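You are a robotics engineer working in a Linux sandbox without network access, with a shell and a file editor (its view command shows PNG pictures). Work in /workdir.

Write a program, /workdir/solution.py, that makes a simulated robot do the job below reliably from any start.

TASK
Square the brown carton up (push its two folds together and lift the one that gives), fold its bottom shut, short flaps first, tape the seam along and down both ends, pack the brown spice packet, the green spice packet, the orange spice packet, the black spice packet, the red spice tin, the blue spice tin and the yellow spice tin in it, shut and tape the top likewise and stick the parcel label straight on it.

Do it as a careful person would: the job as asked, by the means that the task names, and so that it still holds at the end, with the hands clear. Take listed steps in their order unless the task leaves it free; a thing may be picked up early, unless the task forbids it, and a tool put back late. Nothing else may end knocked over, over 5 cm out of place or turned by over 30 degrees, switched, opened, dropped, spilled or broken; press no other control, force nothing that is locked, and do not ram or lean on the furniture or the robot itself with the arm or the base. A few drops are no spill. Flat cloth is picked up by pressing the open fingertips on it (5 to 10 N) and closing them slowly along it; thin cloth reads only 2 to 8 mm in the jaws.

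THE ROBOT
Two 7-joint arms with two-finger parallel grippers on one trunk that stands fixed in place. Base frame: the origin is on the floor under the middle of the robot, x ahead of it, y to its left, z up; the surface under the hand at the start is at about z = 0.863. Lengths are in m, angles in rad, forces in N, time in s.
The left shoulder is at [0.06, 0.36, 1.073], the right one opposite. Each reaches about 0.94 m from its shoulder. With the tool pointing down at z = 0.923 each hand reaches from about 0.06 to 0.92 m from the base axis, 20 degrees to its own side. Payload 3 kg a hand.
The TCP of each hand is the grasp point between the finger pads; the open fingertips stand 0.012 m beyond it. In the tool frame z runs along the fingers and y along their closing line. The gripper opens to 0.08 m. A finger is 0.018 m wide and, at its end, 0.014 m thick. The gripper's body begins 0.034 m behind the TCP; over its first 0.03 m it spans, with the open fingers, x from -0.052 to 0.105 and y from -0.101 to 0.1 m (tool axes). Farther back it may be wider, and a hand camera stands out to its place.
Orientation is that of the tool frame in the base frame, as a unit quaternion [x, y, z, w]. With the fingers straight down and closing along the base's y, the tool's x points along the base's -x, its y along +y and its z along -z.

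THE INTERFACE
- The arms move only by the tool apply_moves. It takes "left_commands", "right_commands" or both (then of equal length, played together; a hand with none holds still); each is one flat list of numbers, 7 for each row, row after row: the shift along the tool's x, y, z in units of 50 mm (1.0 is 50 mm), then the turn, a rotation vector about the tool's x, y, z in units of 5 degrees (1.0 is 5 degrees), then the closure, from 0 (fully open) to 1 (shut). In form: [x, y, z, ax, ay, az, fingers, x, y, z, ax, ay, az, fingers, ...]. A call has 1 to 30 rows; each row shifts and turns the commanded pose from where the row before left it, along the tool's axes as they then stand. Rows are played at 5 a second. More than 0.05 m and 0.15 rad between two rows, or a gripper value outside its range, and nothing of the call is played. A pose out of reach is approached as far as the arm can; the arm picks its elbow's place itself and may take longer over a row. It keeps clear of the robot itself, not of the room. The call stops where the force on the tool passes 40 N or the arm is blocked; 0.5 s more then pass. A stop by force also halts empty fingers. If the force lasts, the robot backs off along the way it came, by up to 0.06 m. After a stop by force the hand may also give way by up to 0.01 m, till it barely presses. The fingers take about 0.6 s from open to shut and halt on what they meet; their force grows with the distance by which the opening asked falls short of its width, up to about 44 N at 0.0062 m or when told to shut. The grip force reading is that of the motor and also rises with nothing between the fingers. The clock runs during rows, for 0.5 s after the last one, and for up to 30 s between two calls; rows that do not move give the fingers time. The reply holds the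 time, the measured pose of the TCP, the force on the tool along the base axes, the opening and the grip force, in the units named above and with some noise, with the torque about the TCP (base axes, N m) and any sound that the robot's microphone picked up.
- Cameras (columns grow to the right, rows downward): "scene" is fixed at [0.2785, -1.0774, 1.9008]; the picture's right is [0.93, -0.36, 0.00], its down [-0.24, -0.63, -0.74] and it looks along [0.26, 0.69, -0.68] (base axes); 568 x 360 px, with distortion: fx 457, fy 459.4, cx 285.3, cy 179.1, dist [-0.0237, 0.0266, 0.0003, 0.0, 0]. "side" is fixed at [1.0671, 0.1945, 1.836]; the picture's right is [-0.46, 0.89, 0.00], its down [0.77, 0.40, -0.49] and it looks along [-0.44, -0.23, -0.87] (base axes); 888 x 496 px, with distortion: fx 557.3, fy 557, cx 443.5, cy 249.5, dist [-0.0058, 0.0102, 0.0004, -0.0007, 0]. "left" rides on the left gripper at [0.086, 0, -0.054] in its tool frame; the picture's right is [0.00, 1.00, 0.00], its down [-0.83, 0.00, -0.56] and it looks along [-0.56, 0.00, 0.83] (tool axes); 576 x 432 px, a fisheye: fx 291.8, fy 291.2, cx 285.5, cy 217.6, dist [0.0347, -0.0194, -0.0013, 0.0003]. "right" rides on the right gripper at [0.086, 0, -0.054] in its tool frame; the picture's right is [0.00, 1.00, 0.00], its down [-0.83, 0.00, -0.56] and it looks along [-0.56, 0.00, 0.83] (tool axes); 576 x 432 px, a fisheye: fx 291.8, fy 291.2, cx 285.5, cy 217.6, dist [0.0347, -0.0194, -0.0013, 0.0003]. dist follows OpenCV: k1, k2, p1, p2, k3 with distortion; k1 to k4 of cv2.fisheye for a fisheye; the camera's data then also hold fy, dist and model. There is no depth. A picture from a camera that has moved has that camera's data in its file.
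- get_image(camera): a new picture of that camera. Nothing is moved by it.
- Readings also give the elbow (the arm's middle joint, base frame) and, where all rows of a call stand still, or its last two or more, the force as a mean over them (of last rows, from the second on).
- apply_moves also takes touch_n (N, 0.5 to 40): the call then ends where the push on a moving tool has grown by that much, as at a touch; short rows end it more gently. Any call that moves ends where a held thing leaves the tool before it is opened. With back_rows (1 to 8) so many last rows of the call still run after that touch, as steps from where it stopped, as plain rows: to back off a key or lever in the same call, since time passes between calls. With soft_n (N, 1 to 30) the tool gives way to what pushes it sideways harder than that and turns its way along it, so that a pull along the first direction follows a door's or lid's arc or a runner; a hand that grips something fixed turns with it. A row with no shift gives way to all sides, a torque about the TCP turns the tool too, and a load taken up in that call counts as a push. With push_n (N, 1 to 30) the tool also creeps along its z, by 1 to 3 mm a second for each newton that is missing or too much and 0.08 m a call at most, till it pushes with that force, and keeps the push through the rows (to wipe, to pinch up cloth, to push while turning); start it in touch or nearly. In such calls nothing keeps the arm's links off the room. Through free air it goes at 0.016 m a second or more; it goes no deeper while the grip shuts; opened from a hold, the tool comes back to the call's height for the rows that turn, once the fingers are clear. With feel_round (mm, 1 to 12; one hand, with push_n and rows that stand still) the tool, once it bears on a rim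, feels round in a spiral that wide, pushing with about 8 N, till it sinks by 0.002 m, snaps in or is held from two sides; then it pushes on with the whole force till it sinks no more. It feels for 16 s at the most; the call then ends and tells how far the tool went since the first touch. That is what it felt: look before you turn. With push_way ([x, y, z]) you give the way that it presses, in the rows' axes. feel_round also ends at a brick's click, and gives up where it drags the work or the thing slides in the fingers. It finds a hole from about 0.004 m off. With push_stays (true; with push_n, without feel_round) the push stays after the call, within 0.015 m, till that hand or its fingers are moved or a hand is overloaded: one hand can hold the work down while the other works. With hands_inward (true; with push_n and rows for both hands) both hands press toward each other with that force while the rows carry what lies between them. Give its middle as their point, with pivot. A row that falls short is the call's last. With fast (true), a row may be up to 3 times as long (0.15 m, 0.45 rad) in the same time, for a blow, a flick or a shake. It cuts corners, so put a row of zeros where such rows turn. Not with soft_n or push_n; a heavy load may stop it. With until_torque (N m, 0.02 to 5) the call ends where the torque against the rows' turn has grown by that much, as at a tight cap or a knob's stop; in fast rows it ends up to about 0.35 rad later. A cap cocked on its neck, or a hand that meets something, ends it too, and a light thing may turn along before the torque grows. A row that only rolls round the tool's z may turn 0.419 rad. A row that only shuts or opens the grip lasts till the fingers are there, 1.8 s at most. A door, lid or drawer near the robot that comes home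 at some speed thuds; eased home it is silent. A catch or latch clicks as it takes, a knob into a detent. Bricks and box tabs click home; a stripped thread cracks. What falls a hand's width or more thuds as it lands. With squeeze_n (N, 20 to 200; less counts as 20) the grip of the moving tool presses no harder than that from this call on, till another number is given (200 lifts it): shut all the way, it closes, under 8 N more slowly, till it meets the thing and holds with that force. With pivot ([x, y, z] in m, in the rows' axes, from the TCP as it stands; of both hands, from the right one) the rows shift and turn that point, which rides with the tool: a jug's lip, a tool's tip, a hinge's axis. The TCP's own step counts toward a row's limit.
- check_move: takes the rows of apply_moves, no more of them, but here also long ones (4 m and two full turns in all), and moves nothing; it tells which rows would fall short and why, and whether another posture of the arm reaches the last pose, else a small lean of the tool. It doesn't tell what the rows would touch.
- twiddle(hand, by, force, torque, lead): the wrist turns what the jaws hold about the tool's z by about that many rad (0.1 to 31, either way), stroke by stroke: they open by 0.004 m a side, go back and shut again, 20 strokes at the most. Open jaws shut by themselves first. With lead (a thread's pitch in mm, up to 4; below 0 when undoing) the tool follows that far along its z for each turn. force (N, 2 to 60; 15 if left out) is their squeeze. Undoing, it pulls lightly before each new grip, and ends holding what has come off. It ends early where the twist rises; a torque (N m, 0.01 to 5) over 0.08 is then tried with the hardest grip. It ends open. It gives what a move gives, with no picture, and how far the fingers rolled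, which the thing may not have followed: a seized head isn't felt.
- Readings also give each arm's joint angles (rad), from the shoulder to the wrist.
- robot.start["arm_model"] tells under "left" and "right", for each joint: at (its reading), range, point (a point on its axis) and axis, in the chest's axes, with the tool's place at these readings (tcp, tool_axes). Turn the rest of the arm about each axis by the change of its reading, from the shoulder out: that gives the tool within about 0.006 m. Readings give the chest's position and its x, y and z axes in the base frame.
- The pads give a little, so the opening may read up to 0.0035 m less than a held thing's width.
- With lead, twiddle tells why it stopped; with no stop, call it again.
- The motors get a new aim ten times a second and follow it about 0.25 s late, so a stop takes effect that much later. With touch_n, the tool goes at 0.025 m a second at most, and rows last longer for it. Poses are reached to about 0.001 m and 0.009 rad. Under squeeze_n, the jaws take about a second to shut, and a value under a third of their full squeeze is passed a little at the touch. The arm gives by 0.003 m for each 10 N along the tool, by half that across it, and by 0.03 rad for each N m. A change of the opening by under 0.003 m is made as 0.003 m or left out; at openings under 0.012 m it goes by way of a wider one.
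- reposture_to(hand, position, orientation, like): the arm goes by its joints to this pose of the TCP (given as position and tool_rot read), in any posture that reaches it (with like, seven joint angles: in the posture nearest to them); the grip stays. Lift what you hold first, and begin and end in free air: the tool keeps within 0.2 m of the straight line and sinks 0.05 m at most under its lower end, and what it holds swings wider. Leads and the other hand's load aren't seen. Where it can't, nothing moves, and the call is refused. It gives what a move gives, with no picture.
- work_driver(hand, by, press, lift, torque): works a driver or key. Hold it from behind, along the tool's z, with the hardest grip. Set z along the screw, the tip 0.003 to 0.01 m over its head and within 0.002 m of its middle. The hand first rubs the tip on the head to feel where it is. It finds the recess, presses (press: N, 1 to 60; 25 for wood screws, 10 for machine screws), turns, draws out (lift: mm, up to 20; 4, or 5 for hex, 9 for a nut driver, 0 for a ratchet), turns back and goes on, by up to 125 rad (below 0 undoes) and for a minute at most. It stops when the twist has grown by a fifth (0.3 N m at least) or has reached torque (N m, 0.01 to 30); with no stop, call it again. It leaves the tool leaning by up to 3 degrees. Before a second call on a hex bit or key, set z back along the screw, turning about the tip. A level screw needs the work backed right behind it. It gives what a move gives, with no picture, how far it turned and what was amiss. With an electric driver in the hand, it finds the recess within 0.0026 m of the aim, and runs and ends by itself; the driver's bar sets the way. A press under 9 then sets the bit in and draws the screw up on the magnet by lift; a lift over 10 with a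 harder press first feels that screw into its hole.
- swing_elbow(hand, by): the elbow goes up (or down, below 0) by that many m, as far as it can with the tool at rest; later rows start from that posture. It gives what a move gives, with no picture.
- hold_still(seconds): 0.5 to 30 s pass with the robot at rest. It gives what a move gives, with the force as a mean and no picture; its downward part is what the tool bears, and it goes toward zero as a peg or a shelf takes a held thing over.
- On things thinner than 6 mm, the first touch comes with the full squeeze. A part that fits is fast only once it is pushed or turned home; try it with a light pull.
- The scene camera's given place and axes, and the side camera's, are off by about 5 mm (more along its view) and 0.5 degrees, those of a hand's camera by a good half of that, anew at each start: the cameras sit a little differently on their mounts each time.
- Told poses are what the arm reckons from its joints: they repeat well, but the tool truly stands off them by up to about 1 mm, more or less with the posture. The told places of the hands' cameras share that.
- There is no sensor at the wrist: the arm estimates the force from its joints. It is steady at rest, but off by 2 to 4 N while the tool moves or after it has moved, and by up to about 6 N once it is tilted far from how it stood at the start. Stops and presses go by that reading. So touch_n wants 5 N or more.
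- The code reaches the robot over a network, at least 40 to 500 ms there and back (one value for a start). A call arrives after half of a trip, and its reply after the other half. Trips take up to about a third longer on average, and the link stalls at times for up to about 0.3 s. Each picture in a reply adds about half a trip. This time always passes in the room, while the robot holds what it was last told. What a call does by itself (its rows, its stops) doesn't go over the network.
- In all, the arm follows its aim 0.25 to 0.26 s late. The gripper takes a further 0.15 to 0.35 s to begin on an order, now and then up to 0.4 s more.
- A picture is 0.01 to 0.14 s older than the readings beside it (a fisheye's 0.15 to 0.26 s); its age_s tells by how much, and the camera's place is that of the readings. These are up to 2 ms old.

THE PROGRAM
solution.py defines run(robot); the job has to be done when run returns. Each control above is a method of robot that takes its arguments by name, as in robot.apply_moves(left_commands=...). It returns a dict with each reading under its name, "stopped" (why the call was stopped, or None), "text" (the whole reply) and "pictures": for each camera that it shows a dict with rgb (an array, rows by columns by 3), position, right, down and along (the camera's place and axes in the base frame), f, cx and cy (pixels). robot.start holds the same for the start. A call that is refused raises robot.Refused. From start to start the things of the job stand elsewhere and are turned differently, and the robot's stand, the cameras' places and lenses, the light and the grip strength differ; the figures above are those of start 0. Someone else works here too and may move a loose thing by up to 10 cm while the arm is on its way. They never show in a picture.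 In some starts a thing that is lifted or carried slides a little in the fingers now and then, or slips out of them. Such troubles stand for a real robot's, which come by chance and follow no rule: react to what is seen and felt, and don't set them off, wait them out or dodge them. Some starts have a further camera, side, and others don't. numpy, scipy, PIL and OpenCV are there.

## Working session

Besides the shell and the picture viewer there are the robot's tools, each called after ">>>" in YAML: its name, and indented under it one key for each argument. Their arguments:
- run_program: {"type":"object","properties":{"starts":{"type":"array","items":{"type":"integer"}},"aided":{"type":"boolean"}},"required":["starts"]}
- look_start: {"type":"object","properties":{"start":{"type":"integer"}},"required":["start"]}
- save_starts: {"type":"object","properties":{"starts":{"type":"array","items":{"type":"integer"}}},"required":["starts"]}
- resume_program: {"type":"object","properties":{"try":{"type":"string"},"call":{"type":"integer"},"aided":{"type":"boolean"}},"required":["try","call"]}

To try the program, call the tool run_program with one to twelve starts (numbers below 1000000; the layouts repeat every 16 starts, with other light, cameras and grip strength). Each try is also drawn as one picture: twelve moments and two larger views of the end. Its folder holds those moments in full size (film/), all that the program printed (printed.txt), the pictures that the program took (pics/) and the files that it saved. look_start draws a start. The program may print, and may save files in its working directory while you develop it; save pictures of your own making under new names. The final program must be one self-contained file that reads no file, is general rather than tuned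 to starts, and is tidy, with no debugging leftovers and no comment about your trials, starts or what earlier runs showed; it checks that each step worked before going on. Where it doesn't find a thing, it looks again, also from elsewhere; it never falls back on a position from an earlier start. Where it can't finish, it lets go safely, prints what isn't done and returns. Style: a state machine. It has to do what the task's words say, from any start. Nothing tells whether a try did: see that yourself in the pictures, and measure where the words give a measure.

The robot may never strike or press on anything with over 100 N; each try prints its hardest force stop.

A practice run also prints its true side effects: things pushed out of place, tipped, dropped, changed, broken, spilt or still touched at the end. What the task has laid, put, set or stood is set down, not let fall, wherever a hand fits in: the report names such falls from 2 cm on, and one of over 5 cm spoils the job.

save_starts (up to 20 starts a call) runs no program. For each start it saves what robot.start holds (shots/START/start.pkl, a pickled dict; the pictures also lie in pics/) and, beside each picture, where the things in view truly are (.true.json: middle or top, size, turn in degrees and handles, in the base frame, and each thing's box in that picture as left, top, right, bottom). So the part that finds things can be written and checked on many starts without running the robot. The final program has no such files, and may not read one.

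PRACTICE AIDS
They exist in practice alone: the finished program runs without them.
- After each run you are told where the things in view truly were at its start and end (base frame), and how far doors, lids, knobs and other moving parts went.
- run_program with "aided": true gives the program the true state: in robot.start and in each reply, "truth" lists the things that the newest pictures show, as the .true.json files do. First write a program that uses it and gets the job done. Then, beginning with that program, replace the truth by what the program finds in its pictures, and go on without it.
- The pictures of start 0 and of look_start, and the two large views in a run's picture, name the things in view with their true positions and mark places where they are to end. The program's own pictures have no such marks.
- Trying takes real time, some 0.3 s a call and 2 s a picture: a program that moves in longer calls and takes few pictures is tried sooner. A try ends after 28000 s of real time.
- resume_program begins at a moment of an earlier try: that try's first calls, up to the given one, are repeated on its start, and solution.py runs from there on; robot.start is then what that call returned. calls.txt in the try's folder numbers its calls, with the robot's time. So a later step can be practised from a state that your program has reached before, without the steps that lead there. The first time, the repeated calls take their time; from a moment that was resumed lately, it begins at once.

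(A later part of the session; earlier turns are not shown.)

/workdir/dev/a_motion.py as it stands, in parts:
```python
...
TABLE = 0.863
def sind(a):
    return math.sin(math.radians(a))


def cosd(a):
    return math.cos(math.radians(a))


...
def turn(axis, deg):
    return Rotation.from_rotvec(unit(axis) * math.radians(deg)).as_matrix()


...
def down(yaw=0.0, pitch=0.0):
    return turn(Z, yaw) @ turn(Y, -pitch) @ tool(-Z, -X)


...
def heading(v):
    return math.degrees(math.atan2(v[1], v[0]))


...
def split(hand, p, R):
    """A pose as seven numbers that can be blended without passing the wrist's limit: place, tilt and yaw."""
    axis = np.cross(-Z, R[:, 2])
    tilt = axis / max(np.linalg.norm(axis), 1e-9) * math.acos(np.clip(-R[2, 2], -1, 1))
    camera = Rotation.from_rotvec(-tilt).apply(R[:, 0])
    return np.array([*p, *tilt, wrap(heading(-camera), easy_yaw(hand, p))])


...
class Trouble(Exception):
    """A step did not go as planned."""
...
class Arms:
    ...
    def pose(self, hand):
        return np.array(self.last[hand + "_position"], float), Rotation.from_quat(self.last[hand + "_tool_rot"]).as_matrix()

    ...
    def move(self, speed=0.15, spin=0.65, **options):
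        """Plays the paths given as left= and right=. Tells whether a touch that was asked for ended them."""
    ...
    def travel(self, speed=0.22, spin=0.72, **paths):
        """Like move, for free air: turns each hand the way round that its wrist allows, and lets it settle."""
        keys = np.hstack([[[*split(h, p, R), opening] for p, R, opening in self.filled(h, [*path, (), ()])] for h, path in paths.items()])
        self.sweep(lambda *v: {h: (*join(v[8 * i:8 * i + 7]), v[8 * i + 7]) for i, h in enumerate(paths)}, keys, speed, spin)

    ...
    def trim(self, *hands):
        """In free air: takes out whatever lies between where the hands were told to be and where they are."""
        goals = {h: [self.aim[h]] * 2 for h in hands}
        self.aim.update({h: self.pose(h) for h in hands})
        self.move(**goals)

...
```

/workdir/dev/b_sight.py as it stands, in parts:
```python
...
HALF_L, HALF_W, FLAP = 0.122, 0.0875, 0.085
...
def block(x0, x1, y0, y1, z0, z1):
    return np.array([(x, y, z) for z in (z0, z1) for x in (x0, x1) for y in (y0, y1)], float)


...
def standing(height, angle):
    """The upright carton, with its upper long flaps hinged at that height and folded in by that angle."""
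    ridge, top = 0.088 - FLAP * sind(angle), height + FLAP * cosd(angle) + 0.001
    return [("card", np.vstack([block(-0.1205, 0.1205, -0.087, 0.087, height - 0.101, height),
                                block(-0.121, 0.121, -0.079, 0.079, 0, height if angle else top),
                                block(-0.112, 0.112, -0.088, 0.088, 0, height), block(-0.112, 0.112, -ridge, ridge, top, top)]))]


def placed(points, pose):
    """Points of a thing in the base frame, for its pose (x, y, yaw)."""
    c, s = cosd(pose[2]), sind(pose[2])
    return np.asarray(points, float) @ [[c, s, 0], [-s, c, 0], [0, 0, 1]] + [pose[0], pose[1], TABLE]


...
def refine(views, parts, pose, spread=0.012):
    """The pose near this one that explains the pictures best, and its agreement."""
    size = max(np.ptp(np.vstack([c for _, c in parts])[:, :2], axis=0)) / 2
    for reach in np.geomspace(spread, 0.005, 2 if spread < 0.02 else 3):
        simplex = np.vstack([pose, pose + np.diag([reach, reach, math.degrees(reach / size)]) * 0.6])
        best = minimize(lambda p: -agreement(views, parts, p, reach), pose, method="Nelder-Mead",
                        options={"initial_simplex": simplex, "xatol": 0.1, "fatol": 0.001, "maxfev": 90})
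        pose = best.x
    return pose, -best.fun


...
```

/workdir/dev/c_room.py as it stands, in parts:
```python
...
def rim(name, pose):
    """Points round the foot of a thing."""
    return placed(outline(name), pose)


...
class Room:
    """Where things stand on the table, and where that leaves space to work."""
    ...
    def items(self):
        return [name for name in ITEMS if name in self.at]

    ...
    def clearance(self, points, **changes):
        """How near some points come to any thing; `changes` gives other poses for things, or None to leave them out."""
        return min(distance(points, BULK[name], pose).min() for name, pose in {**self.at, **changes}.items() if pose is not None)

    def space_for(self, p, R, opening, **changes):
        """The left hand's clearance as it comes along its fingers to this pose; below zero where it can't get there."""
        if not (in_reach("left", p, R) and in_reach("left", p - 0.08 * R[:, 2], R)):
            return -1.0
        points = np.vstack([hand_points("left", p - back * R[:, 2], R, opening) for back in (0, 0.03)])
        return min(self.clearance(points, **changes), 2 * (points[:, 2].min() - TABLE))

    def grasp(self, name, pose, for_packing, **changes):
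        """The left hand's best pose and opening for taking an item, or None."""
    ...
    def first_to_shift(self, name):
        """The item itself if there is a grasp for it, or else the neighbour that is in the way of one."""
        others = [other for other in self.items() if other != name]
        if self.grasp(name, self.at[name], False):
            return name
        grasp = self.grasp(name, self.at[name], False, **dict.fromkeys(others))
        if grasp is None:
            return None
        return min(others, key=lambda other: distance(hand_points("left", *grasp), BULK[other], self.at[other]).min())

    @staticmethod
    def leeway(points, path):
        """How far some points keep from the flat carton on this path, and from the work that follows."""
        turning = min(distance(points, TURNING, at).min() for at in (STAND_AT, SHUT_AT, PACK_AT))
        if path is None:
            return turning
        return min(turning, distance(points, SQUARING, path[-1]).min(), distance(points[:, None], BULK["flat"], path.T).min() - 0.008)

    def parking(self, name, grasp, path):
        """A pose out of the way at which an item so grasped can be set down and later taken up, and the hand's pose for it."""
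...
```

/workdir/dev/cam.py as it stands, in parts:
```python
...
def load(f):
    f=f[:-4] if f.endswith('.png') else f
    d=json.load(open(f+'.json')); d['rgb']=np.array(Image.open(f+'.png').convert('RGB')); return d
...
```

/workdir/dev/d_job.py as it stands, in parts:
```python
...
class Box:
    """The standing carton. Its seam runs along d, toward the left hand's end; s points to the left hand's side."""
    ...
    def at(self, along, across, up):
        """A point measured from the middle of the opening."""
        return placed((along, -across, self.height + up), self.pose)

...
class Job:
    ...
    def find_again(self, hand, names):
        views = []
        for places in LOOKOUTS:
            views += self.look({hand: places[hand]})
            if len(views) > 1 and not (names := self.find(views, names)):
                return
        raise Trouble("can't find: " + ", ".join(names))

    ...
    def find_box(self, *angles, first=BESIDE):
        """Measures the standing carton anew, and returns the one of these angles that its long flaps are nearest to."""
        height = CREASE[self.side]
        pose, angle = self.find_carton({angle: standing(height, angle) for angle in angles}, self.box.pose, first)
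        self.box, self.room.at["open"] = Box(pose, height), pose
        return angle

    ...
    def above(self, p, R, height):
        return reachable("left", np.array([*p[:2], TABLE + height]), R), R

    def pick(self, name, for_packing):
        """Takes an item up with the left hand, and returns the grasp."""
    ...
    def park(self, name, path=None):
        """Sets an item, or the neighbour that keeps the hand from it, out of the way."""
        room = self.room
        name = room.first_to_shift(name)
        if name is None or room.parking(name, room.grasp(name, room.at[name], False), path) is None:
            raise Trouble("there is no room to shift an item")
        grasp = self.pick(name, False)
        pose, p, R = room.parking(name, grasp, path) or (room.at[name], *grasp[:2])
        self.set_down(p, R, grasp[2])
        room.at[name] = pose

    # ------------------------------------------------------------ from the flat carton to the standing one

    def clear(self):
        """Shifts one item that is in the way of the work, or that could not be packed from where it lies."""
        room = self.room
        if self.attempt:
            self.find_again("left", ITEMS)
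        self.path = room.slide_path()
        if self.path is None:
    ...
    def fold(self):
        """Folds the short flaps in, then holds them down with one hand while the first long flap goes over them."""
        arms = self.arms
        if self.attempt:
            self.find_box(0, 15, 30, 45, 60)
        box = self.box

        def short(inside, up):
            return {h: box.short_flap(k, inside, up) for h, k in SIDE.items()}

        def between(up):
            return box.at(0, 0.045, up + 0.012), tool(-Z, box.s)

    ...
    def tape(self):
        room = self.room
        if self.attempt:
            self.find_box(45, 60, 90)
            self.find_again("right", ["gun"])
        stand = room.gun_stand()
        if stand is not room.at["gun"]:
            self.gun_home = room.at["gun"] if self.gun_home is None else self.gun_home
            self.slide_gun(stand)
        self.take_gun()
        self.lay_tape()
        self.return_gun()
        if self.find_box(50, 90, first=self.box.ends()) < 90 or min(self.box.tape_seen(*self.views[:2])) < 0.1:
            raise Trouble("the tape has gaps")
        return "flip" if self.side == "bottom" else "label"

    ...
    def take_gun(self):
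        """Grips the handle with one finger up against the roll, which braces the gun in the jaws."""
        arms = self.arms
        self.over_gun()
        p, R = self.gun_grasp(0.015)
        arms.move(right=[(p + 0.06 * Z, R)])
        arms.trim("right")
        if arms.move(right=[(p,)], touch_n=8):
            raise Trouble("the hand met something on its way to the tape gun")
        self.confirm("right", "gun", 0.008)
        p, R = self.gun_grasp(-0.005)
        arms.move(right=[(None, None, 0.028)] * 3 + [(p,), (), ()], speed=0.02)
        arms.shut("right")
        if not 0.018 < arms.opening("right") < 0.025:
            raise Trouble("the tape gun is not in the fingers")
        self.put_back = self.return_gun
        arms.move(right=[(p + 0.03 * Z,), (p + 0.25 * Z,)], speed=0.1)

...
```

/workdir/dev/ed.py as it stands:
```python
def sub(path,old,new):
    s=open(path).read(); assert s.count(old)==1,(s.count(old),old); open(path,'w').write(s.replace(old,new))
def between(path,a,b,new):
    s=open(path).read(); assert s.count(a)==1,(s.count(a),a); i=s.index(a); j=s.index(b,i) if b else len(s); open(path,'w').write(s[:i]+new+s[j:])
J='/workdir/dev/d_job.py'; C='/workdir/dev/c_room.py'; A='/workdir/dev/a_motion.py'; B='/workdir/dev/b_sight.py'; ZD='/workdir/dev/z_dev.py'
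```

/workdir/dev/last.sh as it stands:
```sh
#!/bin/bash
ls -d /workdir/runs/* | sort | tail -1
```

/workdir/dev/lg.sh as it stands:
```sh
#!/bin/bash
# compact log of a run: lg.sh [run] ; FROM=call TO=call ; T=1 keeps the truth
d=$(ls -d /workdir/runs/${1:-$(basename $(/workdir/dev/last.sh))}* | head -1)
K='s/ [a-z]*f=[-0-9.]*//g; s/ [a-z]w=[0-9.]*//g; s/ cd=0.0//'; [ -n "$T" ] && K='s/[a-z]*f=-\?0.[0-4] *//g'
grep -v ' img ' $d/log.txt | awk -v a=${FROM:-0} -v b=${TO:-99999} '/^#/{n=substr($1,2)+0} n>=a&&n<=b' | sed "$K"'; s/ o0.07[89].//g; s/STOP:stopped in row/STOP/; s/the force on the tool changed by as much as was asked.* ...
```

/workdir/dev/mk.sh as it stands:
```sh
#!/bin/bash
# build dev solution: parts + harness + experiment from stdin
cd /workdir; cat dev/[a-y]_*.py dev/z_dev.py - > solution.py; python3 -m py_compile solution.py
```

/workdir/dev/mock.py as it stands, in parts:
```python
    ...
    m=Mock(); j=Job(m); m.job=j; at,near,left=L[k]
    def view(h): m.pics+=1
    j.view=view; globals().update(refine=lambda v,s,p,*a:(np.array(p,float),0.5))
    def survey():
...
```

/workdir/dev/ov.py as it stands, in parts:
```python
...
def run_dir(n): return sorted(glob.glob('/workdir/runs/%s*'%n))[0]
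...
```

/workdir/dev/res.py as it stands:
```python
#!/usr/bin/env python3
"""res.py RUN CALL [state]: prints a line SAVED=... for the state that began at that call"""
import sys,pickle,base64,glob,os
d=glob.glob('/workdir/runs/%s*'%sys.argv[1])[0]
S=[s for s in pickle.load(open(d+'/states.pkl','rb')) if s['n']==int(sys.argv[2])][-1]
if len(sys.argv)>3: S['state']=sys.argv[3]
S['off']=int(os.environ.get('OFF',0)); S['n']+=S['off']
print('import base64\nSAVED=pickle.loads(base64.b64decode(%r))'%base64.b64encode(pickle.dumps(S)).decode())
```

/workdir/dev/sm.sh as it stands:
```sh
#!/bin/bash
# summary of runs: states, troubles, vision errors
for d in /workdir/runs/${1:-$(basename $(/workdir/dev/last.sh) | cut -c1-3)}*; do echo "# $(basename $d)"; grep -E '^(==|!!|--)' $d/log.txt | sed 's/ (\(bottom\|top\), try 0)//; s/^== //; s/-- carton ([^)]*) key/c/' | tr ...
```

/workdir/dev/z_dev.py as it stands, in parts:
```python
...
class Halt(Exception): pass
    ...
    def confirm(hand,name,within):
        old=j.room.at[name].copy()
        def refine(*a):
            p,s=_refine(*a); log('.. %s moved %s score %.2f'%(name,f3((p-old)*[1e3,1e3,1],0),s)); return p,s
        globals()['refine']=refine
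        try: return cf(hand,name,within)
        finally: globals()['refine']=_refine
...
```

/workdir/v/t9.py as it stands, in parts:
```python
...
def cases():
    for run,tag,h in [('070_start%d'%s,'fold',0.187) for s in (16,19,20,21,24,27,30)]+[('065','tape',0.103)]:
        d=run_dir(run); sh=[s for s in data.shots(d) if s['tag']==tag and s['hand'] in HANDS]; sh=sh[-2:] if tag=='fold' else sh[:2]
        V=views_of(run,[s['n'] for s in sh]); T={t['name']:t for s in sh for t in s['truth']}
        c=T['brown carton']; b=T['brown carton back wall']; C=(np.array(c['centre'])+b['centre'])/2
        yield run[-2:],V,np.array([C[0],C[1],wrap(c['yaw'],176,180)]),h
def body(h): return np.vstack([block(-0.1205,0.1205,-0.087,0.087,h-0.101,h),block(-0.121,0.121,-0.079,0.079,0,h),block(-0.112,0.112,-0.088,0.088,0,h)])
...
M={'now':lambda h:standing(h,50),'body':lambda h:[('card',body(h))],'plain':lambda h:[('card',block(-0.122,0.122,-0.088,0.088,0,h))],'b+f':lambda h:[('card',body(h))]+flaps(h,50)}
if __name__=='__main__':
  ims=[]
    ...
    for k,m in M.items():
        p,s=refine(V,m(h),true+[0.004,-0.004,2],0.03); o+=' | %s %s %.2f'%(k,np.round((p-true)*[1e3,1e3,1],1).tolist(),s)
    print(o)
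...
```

View /workdir/v/m.png

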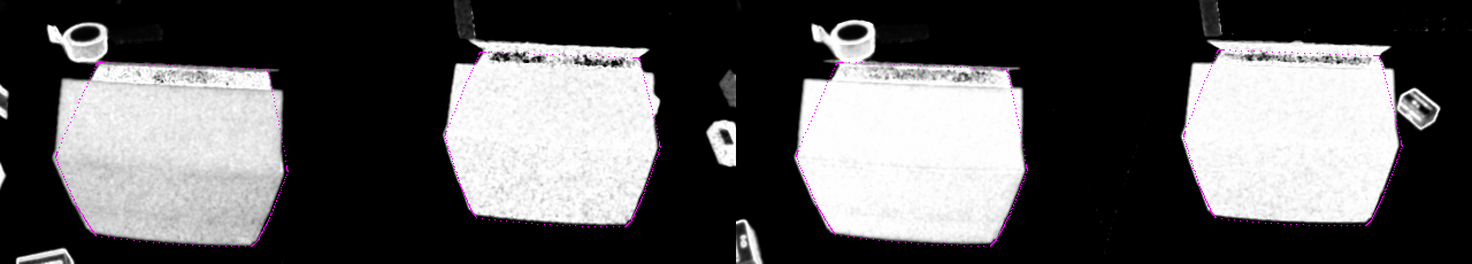

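```bash
cd /workdir; python3 - <<'E'
exec(open('/workdir/dev/ed.py').read())
sub(B,'''    """Points of a thing in the base frame, for its pose (x, y, yaw)."""
    c, s = cosd(pose[2]), sind(pose[2])
    return np.asarray(points, float) @ [[c, s, 0], [-s, c, 0], [0, 0, 1]] + [pose[0], pose[1], TABLE]''','''    """Points of a thing in the base frame, for its pose: x, y, yaw and, for a carton that is not quite square, skew."""
    yaw, skewed = pose[2], sum(pose[2:])
    return np.asarray(points, float) @ [[cosd(yaw), sind(yaw), 0], [-sind(skewed), cosd(skewed), 0], Z] + [pose[0], pose[1], TABLE]''')
sub(B,"np.diag([reach, reach, math.degrees(reach / size)]) * 0.6","np.diag([reach, reach] + [math.degrees(reach / size)] * (len(pose) - 2)) * 0.6")
sub(B,'''"maxfev": 90}''','''"maxfev": 30 * len(pose)}''')
E
cat > v/t10.py <<'E'
src=open('/workdir/v/t9.py').read().split("if __name__")[0]; exec(src)
import time
def st2(h,a,w,foot=0.088):
    ridge,top=0.088-FLAP*sind(a),h+FLAP*cosd(a)+0.001
    return [('card',np.vstack([block(-0.1205,0.1205,-0.087,0.087,h-0.101,h),block(-0.121,0.121,-0.079,0.079,0,h),block(-0.112,0.112,-foot,foot,0,h),block(-w,w,-ridge,ridge,top,top)]))]
M={'now':lambda h:standing(h,50),'w119':lambda h:st2(h,50,0.119),'w119f':lambda h:st2(h,50,0.119,0.086),'body':lambda h:[('card',body(h))]}
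for name,V,true,h in cases():
    o=name
    for k,m in M.items():
        p,s=refine(V,m(h),np.r_[true+[0.004,-0.004,2],0],0.03); o+=' | %s %s %.2f'%(k,np.round((p-[*true,0])*[1e3,1e3,1,1],1).tolist(),s)
    print(o.replace(', ',','))
E
time python3 v/t10.py
```

```text
16 | now [0.8,4.2,-0.2,-2.2] 0.41 | w119 [1.4,4.3,-1.1,-1.5] 0.38 | w119f [1.2,2.7,-1.0,-1.8] 0.40 | body [0.8,2.1,-0.6,-1.9] 0.34
19 | now [0.4,2.7,-0.7,-0.6] 0.45 | w119 [0.9,3.0,-1.1,-0.4] 0.40 | w119f [0.7,1.7,-0.6,-0.7] 0.42 | body [0.4,0.9,0.4,-0.9] 0.39
20 | now [-0.4,1.2,-0.4,-1.1] 0.50 | w119 [-0.1,1.0,-0.4,-1.0] 0.45 | w119f [-0.4,0.4,0.1,-1.2] 0.48 | body [-0.6,0.1,0.3,-1.2] 0.39
21 | now [-0.1,2.1,-0.4,-2.2] 0.44 | w119 [0.1,2.1,-0.2,-1.9] 0.38 | w119f [0.2,1.8,0.2,-1.9] 0.43 | body [-0.0,1.4,0.4,-2.2] 0.37
24 | now [-0.2,4.0,0.0,-2.4] 0.45 | w119 [-0.1,4.2,-0.2,-1.7] 0.40 | w119f [0.1,2.5,-0.2,-1.9] 0.42 | body [-0.4,0.4,1.0,-2.5] 0.36
27 | now [-0.9,-1.7,0.1,-0.9] 0.47 | w119 [-0.7,-1.6,0.5,-0.7] 0.42 | w119f [-0.5,-2.1,0.5,-0.9] 0.45 | body [-0.8,-2.1,0.2,-0.9] 0.37
30 | now [0.0,2.2,0.2,-0.6] 0.45 | w119 [-0.1,2.6,-0.6,-0.2] 0.41 | w119f [0.0,2.0,0.1,-0.4] 0.44 | body [-0.2,1.0,0.0,-0.6] 0.43
65 | now [-0.3,0.5,0.3,1.5] 0.31 | w119 [-3.5,0.8,0.1,3.2] 0.27 | w119f [-3.3,-0.2,0.1,3.0] 0.29 | body [0.4,0.5,0.1,0.9] 0.30
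real	0m3.783s
user	0m3.889s
sys	0m0.075s
```

```bash
cd /workdir; python3 - <<'E'
exec(open('/workdir/dev/ed.py').read())
sub(B,"block(-0.112, 0.112, -0.088, 0.088, 0, height)","block(-0.112, 0.112, -0.087, 0.087, 0, height)")
sub(J,'''for angle in angles}, self.box.pose, first)
        self.box, self.room.at["open"] = Box(pose, height), pose
''','''for angle in angles}, np.array([*self.box.pose, 0]), first)
        self.box, self.room.at["open"] = Box(pose[:3], height), pose[:3]
''')
s=open(J).read().replace("self.find_box(0, 15, 30, 45, 60)","self.find_box(0, 20, 35, 50)").replace("self.find_box(45, 60, 90)","self.find_box(50, 90)"); open(J,'w').write(s)
sub(J,'''        arms.move(right=[(p + 0.06 * Z, R)])
        arms.trim("right")
        if arms.move(right=[(p,)], touch_n=8):
            raise Trouble("the hand met something on its way to the tape gun")
        self.confirm("right", "gun", 0.008)
''','''        arms.move(right=[(p + 0.06 * Z, R)])
        arms.trim("right")
        self.confirm("right", "gun", 0.008)
        if arms.move(right=[(p,)], touch_n=8):
            raise Trouble("the hand met something on its way to the tape gun")
''')
sub(C,'''    @staticmethod
    def leeway(''','''    def dragging(self, name):
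        """For an item that can't be grasped: a pose with the shut fingertips on its top, and a shift after which it can be."""
        pose, tips, best = self.at[name], block(-0.009, 0.009, -0.014, 0.014, 0.012, 0.012), (0.004, None)
        for yaw, pitch, roll in itertools.product(range(0, 360, 20), range(-60, 61, 20), range(-40, 41, 20)):
            R = down(yaw, pitch) @ turn(X, roll)
            corners = tips @ R.T
            p = placed((0, 0, 0.039), pose) - corners[corners[:, 2] < corners[:, 2].min() + 0.001].mean(0)
            best = max(best, (min(self.space_for(p, R, 0, **{name: None}), 0.02) - abs(roll) / 1e4 - abs(pitch) / 2e4, (p, R)), key=lambda b: b[0])
        for length, way in itertools.product((0.09, 0.05), heading([0.55, 0.3] - pose[:2]) + np.array([0, 25, -25, 50, -50, 75, -75])):
            steps = np.linspace(0.3, 1, 4)[:, None] * length * (turn(Z, way) @ X)
            if best[1] and all(self.clearance(rim(name, pose + step), **{name: None}) > 0.003 and self.space_for(best[1][0] + step, best[1][1], 0, **{name: None}) > 0.002
                               for step in steps) and self.grasp(name, pose + steps[-1], False):
                return *best[1], steps[-1]
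        return None

    @staticmethod
    def leeway(''')
sub(C,'''        """The item itself if there is a grasp for it, or else the neighbour that is in the way of one."""''','''        """The item itself, unless a neighbour is all that keeps the hand from it."""''')
sub(C,'''        if grasp is None:
            return None
        return min(others''','''        if grasp is None:
            return name
        return min(others''')
between(J,'''        if name is None or room.parking(name''','''        grasp = self.pick(name, False)''','''        grasp = room.grasp(name, room.at[name], False)
        if grasp is None or room.parking(name, grasp, path) is None:
            return self.drag(name)
''')
sub(J,'''    # ------------------------------------------------------------ from the flat''','''    def drag(self, name):
        """Draws an item under the fingertips to where it can be grasped."""
        arms, plan = self.arms, self.room.dragging(name)
        if plan is None:
            raise Trouble(f"there is no room to shift the {name} item")
        p, R, shift = plan
        arms.travel(left=[(*self.above(p - 0.1 * R[:, 2], R, 0.25), 0.0), (p - 0.08 * R[:, 2],), (p - 0.02 * R[:, 2] + 0.008 * Z,)])
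        arms.trim("left")
        if arms.move(left=[(p + 0.008 * Z,), (p - 0.008 * Z,)], speed=0.015, touch_n=5):
            p = arms.aim["left"][0]
            arms.move(left=[(), (), (p + shift,)], speed=0.03, push_n=7, push_way=(R.T @ -Z).tolist())
        arms.move(left=[(arms.aim["left"][0] + 0.02 * Z - 0.04 * R[:, 2],)])
        arms.move(left=[self.above(*arms.aim["left"], 0.25)])
        self.find_again("left", [name])

    # ------------------------------------------------------------ from the flat''')
sub('/workdir/dev/mock.py',"    def view(h): m.pics+=1\n","""    class V:
        def sample(s,*a): return np.ones(3)
        def likeness(s,c): return 0
    def view(h): m.pics+=1; return V()
""")
E
cat > v/t7.py <<'E'
exec(open('/workdir/dev/ov.py').read())
import time
S=pickle.load(open(run_dir('070_start23')+'/states.pkl','rb'))[-1]; r=Room(); r.at=S['at']; r.edges=S['edges']
for pose in ([0.952,0.285,27],[0.98,0.28,27],[0.99,0.33,0],[0.95,0.25,80],[0.93,0.24,-30]):
    r.at['green']=np.array(pose); t=time.time(); g=r.dragging('green'); print(pose,bool(r.grasp('green',r.at['green'],False)),g and (np.round(g[0],3),np.round(g[1][:,2],2),np.round(g[1][:,0],2),np.round(g[2],3)),'%.1fs'%(time.time()-t))
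E
python3 v/t7.py; grep -n '^== ' runs/070_start23/log.txt | head -4; grep '^== tape' runs/070_start16/log.txt | head -1
```

```text
[0.952, 0.285, 27] False (array([0.955, 0.283, 0.92 ]), array([ 0.56, -0.32, -0.77]), array([0.5 , 0.87, 0.  ]), array([-0.09 ,  0.003,  0.   ])) 0.3s
[0.98, 0.28, 27] False None 0.2s
[0.99, 0.33, 0] False None 0.1s
[0.95, 0.25, 80] False (array([0.953, 0.248, 0.92 ]), array([ 0.56, -0.32, -0.77]), array([-0.5 , -0.87,  0.  ]), array([-0.089,  0.011,  0.   ])) 0.3s
[0.93, 0.24, -30] False (array([0.929, 0.241, 0.917]), array([ 0.49, -0.41, -0.77]), array([-0.59,  0.49, -0.64]), array([-0.089,  0.014,  0.   ])) 0.3s
1:== survey (bottom, try 0) @0
11:== clear (bottom, try 0) @9
21:== clear (bottom, try 1) @16
32:== clear (bottom, try 2) @25
== tape (bottom, try 0) @97
```

```bash
cd /workdir; (dev/res.py 070_start23 25; echo "def run(robot): dev(robot,SAVED)") | dev/mk.sh
```

```text
(no output)
```

>>> resume_program:
  try: "070_start23"
  call: 25
  aided: true

```text
start 23: the program ran to its end; ended at 1196 s after 449 calls; force stops 0; side effects: none; picture: runs/071_start23/film.png
truly, at the start (base frame, m): brown carton middle [0.656, 0.046, 0.865], turned -88.0 degrees; spice packet middle [0.707, 0.298, 0.882], turned -91.0 degrees; brown carton inside top [0.611, 0.045, 0.951], turned -88.0 degrees; spice packet middle [0.894, 0.273, 0.882], turned 27.0 degrees; spice packet middle [0.767, 0.422, 0.882], turned 178.0 degrees; spice packet middle [0.664, 0.414, 0.882], turned -151.0 degrees; spice tin middle [0.626, 0.216, 0.882], turned 27.0 degrees; spice tin middle [0.478, 0.198, 0.882], turned 113.0 degrees; spice tin middle [0.567, 0.301, 0.882], turned 73.0 degrees; parcel label middle [0.785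, -0.483, 0.938], turned -97.0 degrees; brown carton back wall middle [0.662, -0.123, 0.875], turned to 178.0 degrees (shut 90.0, open 0.0); brown carton back bottom flap middle [0.568, -0.127, 0.875], turned to 0.0 degrees (shut 90.0, open 0.0); brown carton back top flap middle [0.755, -0.12, 0.875], turned to 0.0 degrees (shut 90.0, open 0.0); brown carton right top flap middle [0.753, -0.155, 0.868], turned to -0.0 degrees (shut 90.0, open 0.0); red tape gun middle [0.646, -0.314, 0.892], turned 10.0 degrees; brown carton front bottom flap middle [0.562, 0.043, 0.865], turned to 0.0 degrees (shut 90.0, open 0.0)
truly, at the end (base frame, m): brown carton middle [0.535, -0.069, 0.915], turned 177.0 degrees; spice packet middle [0.631, 0.057, 0.889], turned 103.0 degrees; brown carton inside top [0.54, 0.017, 0.871], turned 177.0 degrees; spice packet middle [0.45, 0.07, 0.889], turned -103.0 degrees; spice packet middle [0.493, 0.063, 0.889], turned -103.0 degrees; spice packet middle [0.556, 0.057, 0.887], turned -92.0 degrees; spice tin middle [0.632, -0.013, 0.89], turned 8.0 degrees; spice tin middle [0.451, 0.001, 0.89], turned 76.0 degrees; spice tin middle [0.541, -0.007, 0.886], turned 36.0 degrees; parcel label middle [0.535, -0.023, 0.968], turned -94.0 degrees; brown carton back top flap middle [0.541, 0.061, 0.966], turned to 90.2 degrees (shut 90.0, open 0.0); brown carton front top flap middle [0.538, -0.026, 0.966], turned to 90.2 degrees (shut 90.0, open 0.0); brown carton right top flap middle [0.461, 0.022, 0.962], turned to 90.0 degrees (shut 90.0, open 0.0); brown carton back wall middle [0.544, 0.104, 0.915], turned to 90.6 degrees (shut 90.0, open 0.0); brown carton left top flap middle [0.618, 0.012, 0.962], turned to 90.0 degrees (shut 90.0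, open 0.0); brown carton right wall middle [0.418, 0.025, 0.915], turned to 89.4 degrees (shut 90.0, open 0.0)
truly, parts that move: brown carton back wall turns from 90 (shut) to 0 (open) degrees: 178 at the start, 90.2 to 178 on the way, 90.6 at the end; brown carton back bottom flap turns from 90 (shut) to 0 (open) degrees: 0 at the start, 0 to 90.3 on the way, 90 at the end; brown carton back top flap turns from 90 (shut) to 0 (open) degrees: 0 at the start, -0.3 to 90.3 on the way, 90.2 at the end; brown carton right top flap turns from 90 (shut) to 0 (open) degrees: -0 at the start, -0 to 116.4 on the way, 90 at the end; brown carton front bottom flap turns from 90 (shut) to 0 (open) degrees: 0 at the start, 0 to 90.3 on the way, 90 at the end; brown carton left bottom flap turns from 90 (shut) to 0 (open) degrees: 0 at the start, -0.7 to 116.9 on the way, 89.7 at the end; brown carton left top flap turns from 90 (shut) to 0 (open) degrees: 0 at the start, -1.5 to 117 on the way, 90 at the end; brown carton left wall turns from 90 (shut) to 0 (open) degrees: 2 at the start, 2 to 131.6 on the way, 89.4 at the end
tape: the tape has gaps
```

```bash
cd /workdir; W=2500 dev/sm.sh | sed 's/err//g'; grep '^\.\. gun' runs/071_start23/log.txt | tr '\n' ';'; grep -c SHORT <(dev/lg.sh); dev/lg.sh | grep SHORT | sed 's/ [LR](.*\(left\|right\) SHORT/ \1/' | cut -c1-170
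```

```text
# 071_start23
clear @26;clear @37;clear @47;clear @57;clear @67;slide @67;c 0 (1,-2,0.4);c 0 (2,6,0.3);clear @79;square @79;c 0 (2,6,0.3);c 77 (6,92,0.5);stand @98;c 77 (2,6,0.5);c 0 (0,1,-0.3);place @113;c 0 (3,2,-0.5);fold @122;c 50 (3,2,-0.5);tape @139;c 90 (2,0,0.4);-- tape 12 13 20 19 37 28 29 30 31 31 31 31 32 32 32 36;flip @177;c 0 (0,1,0.3);place @190;c 0 (1,1,-0.4);pack @199;pack @221;pack @240;pack @258;pack @273;pack @291;pack @309;place @324;c 0 (2,0,-0.4);c 0 (1,1,-0.5);fold @336;c 50 (0,1,0.4);tape @354;c 90 (1,0,-0.4);-- tape 9 11 16 14 28 24 27 29 30 31 31 31 32 32 32 32;!! tape: the tape has gaps;tape (top, try 1) @397;c 90 (1,1,-0.4);c 90 (1,-0,-0.4);-- tape 10 11 18 16 29 23 27 29 30 31 31 31 31 32 32 32;label @444;c 90 (2,0,-0.4);smooth @461;c 90 (1,0,-0.3);tidy @474;end @474;

tape: the tape has gaps
.. gun moved (-0,-0,0) score 0.85;.. gun moved (0,0,0) score 0.85;.. gun moved (3,2,0) score 0.84;.. gun moved (-0,0,0) score 0.84;.. gun moved (-1,-0,0) score 0.85;.. gun moved (-0,0,0) score 0.82;9
#71 swing_elbow t157 left: row 1
#79 swing_elbow t178 left: row 1
#83 swing_elbow t182 left: row 1
#98 swing_elbow t229 left: row 1
#102 swing_elbow t234 left: row 1
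#177 swing_elbow t441 left: row 1
#354 swing_elbow t893 right: row 1
#401 swing_elbow t1009 right: row 1
#404 swing_elbow t1015 right: row 1
```

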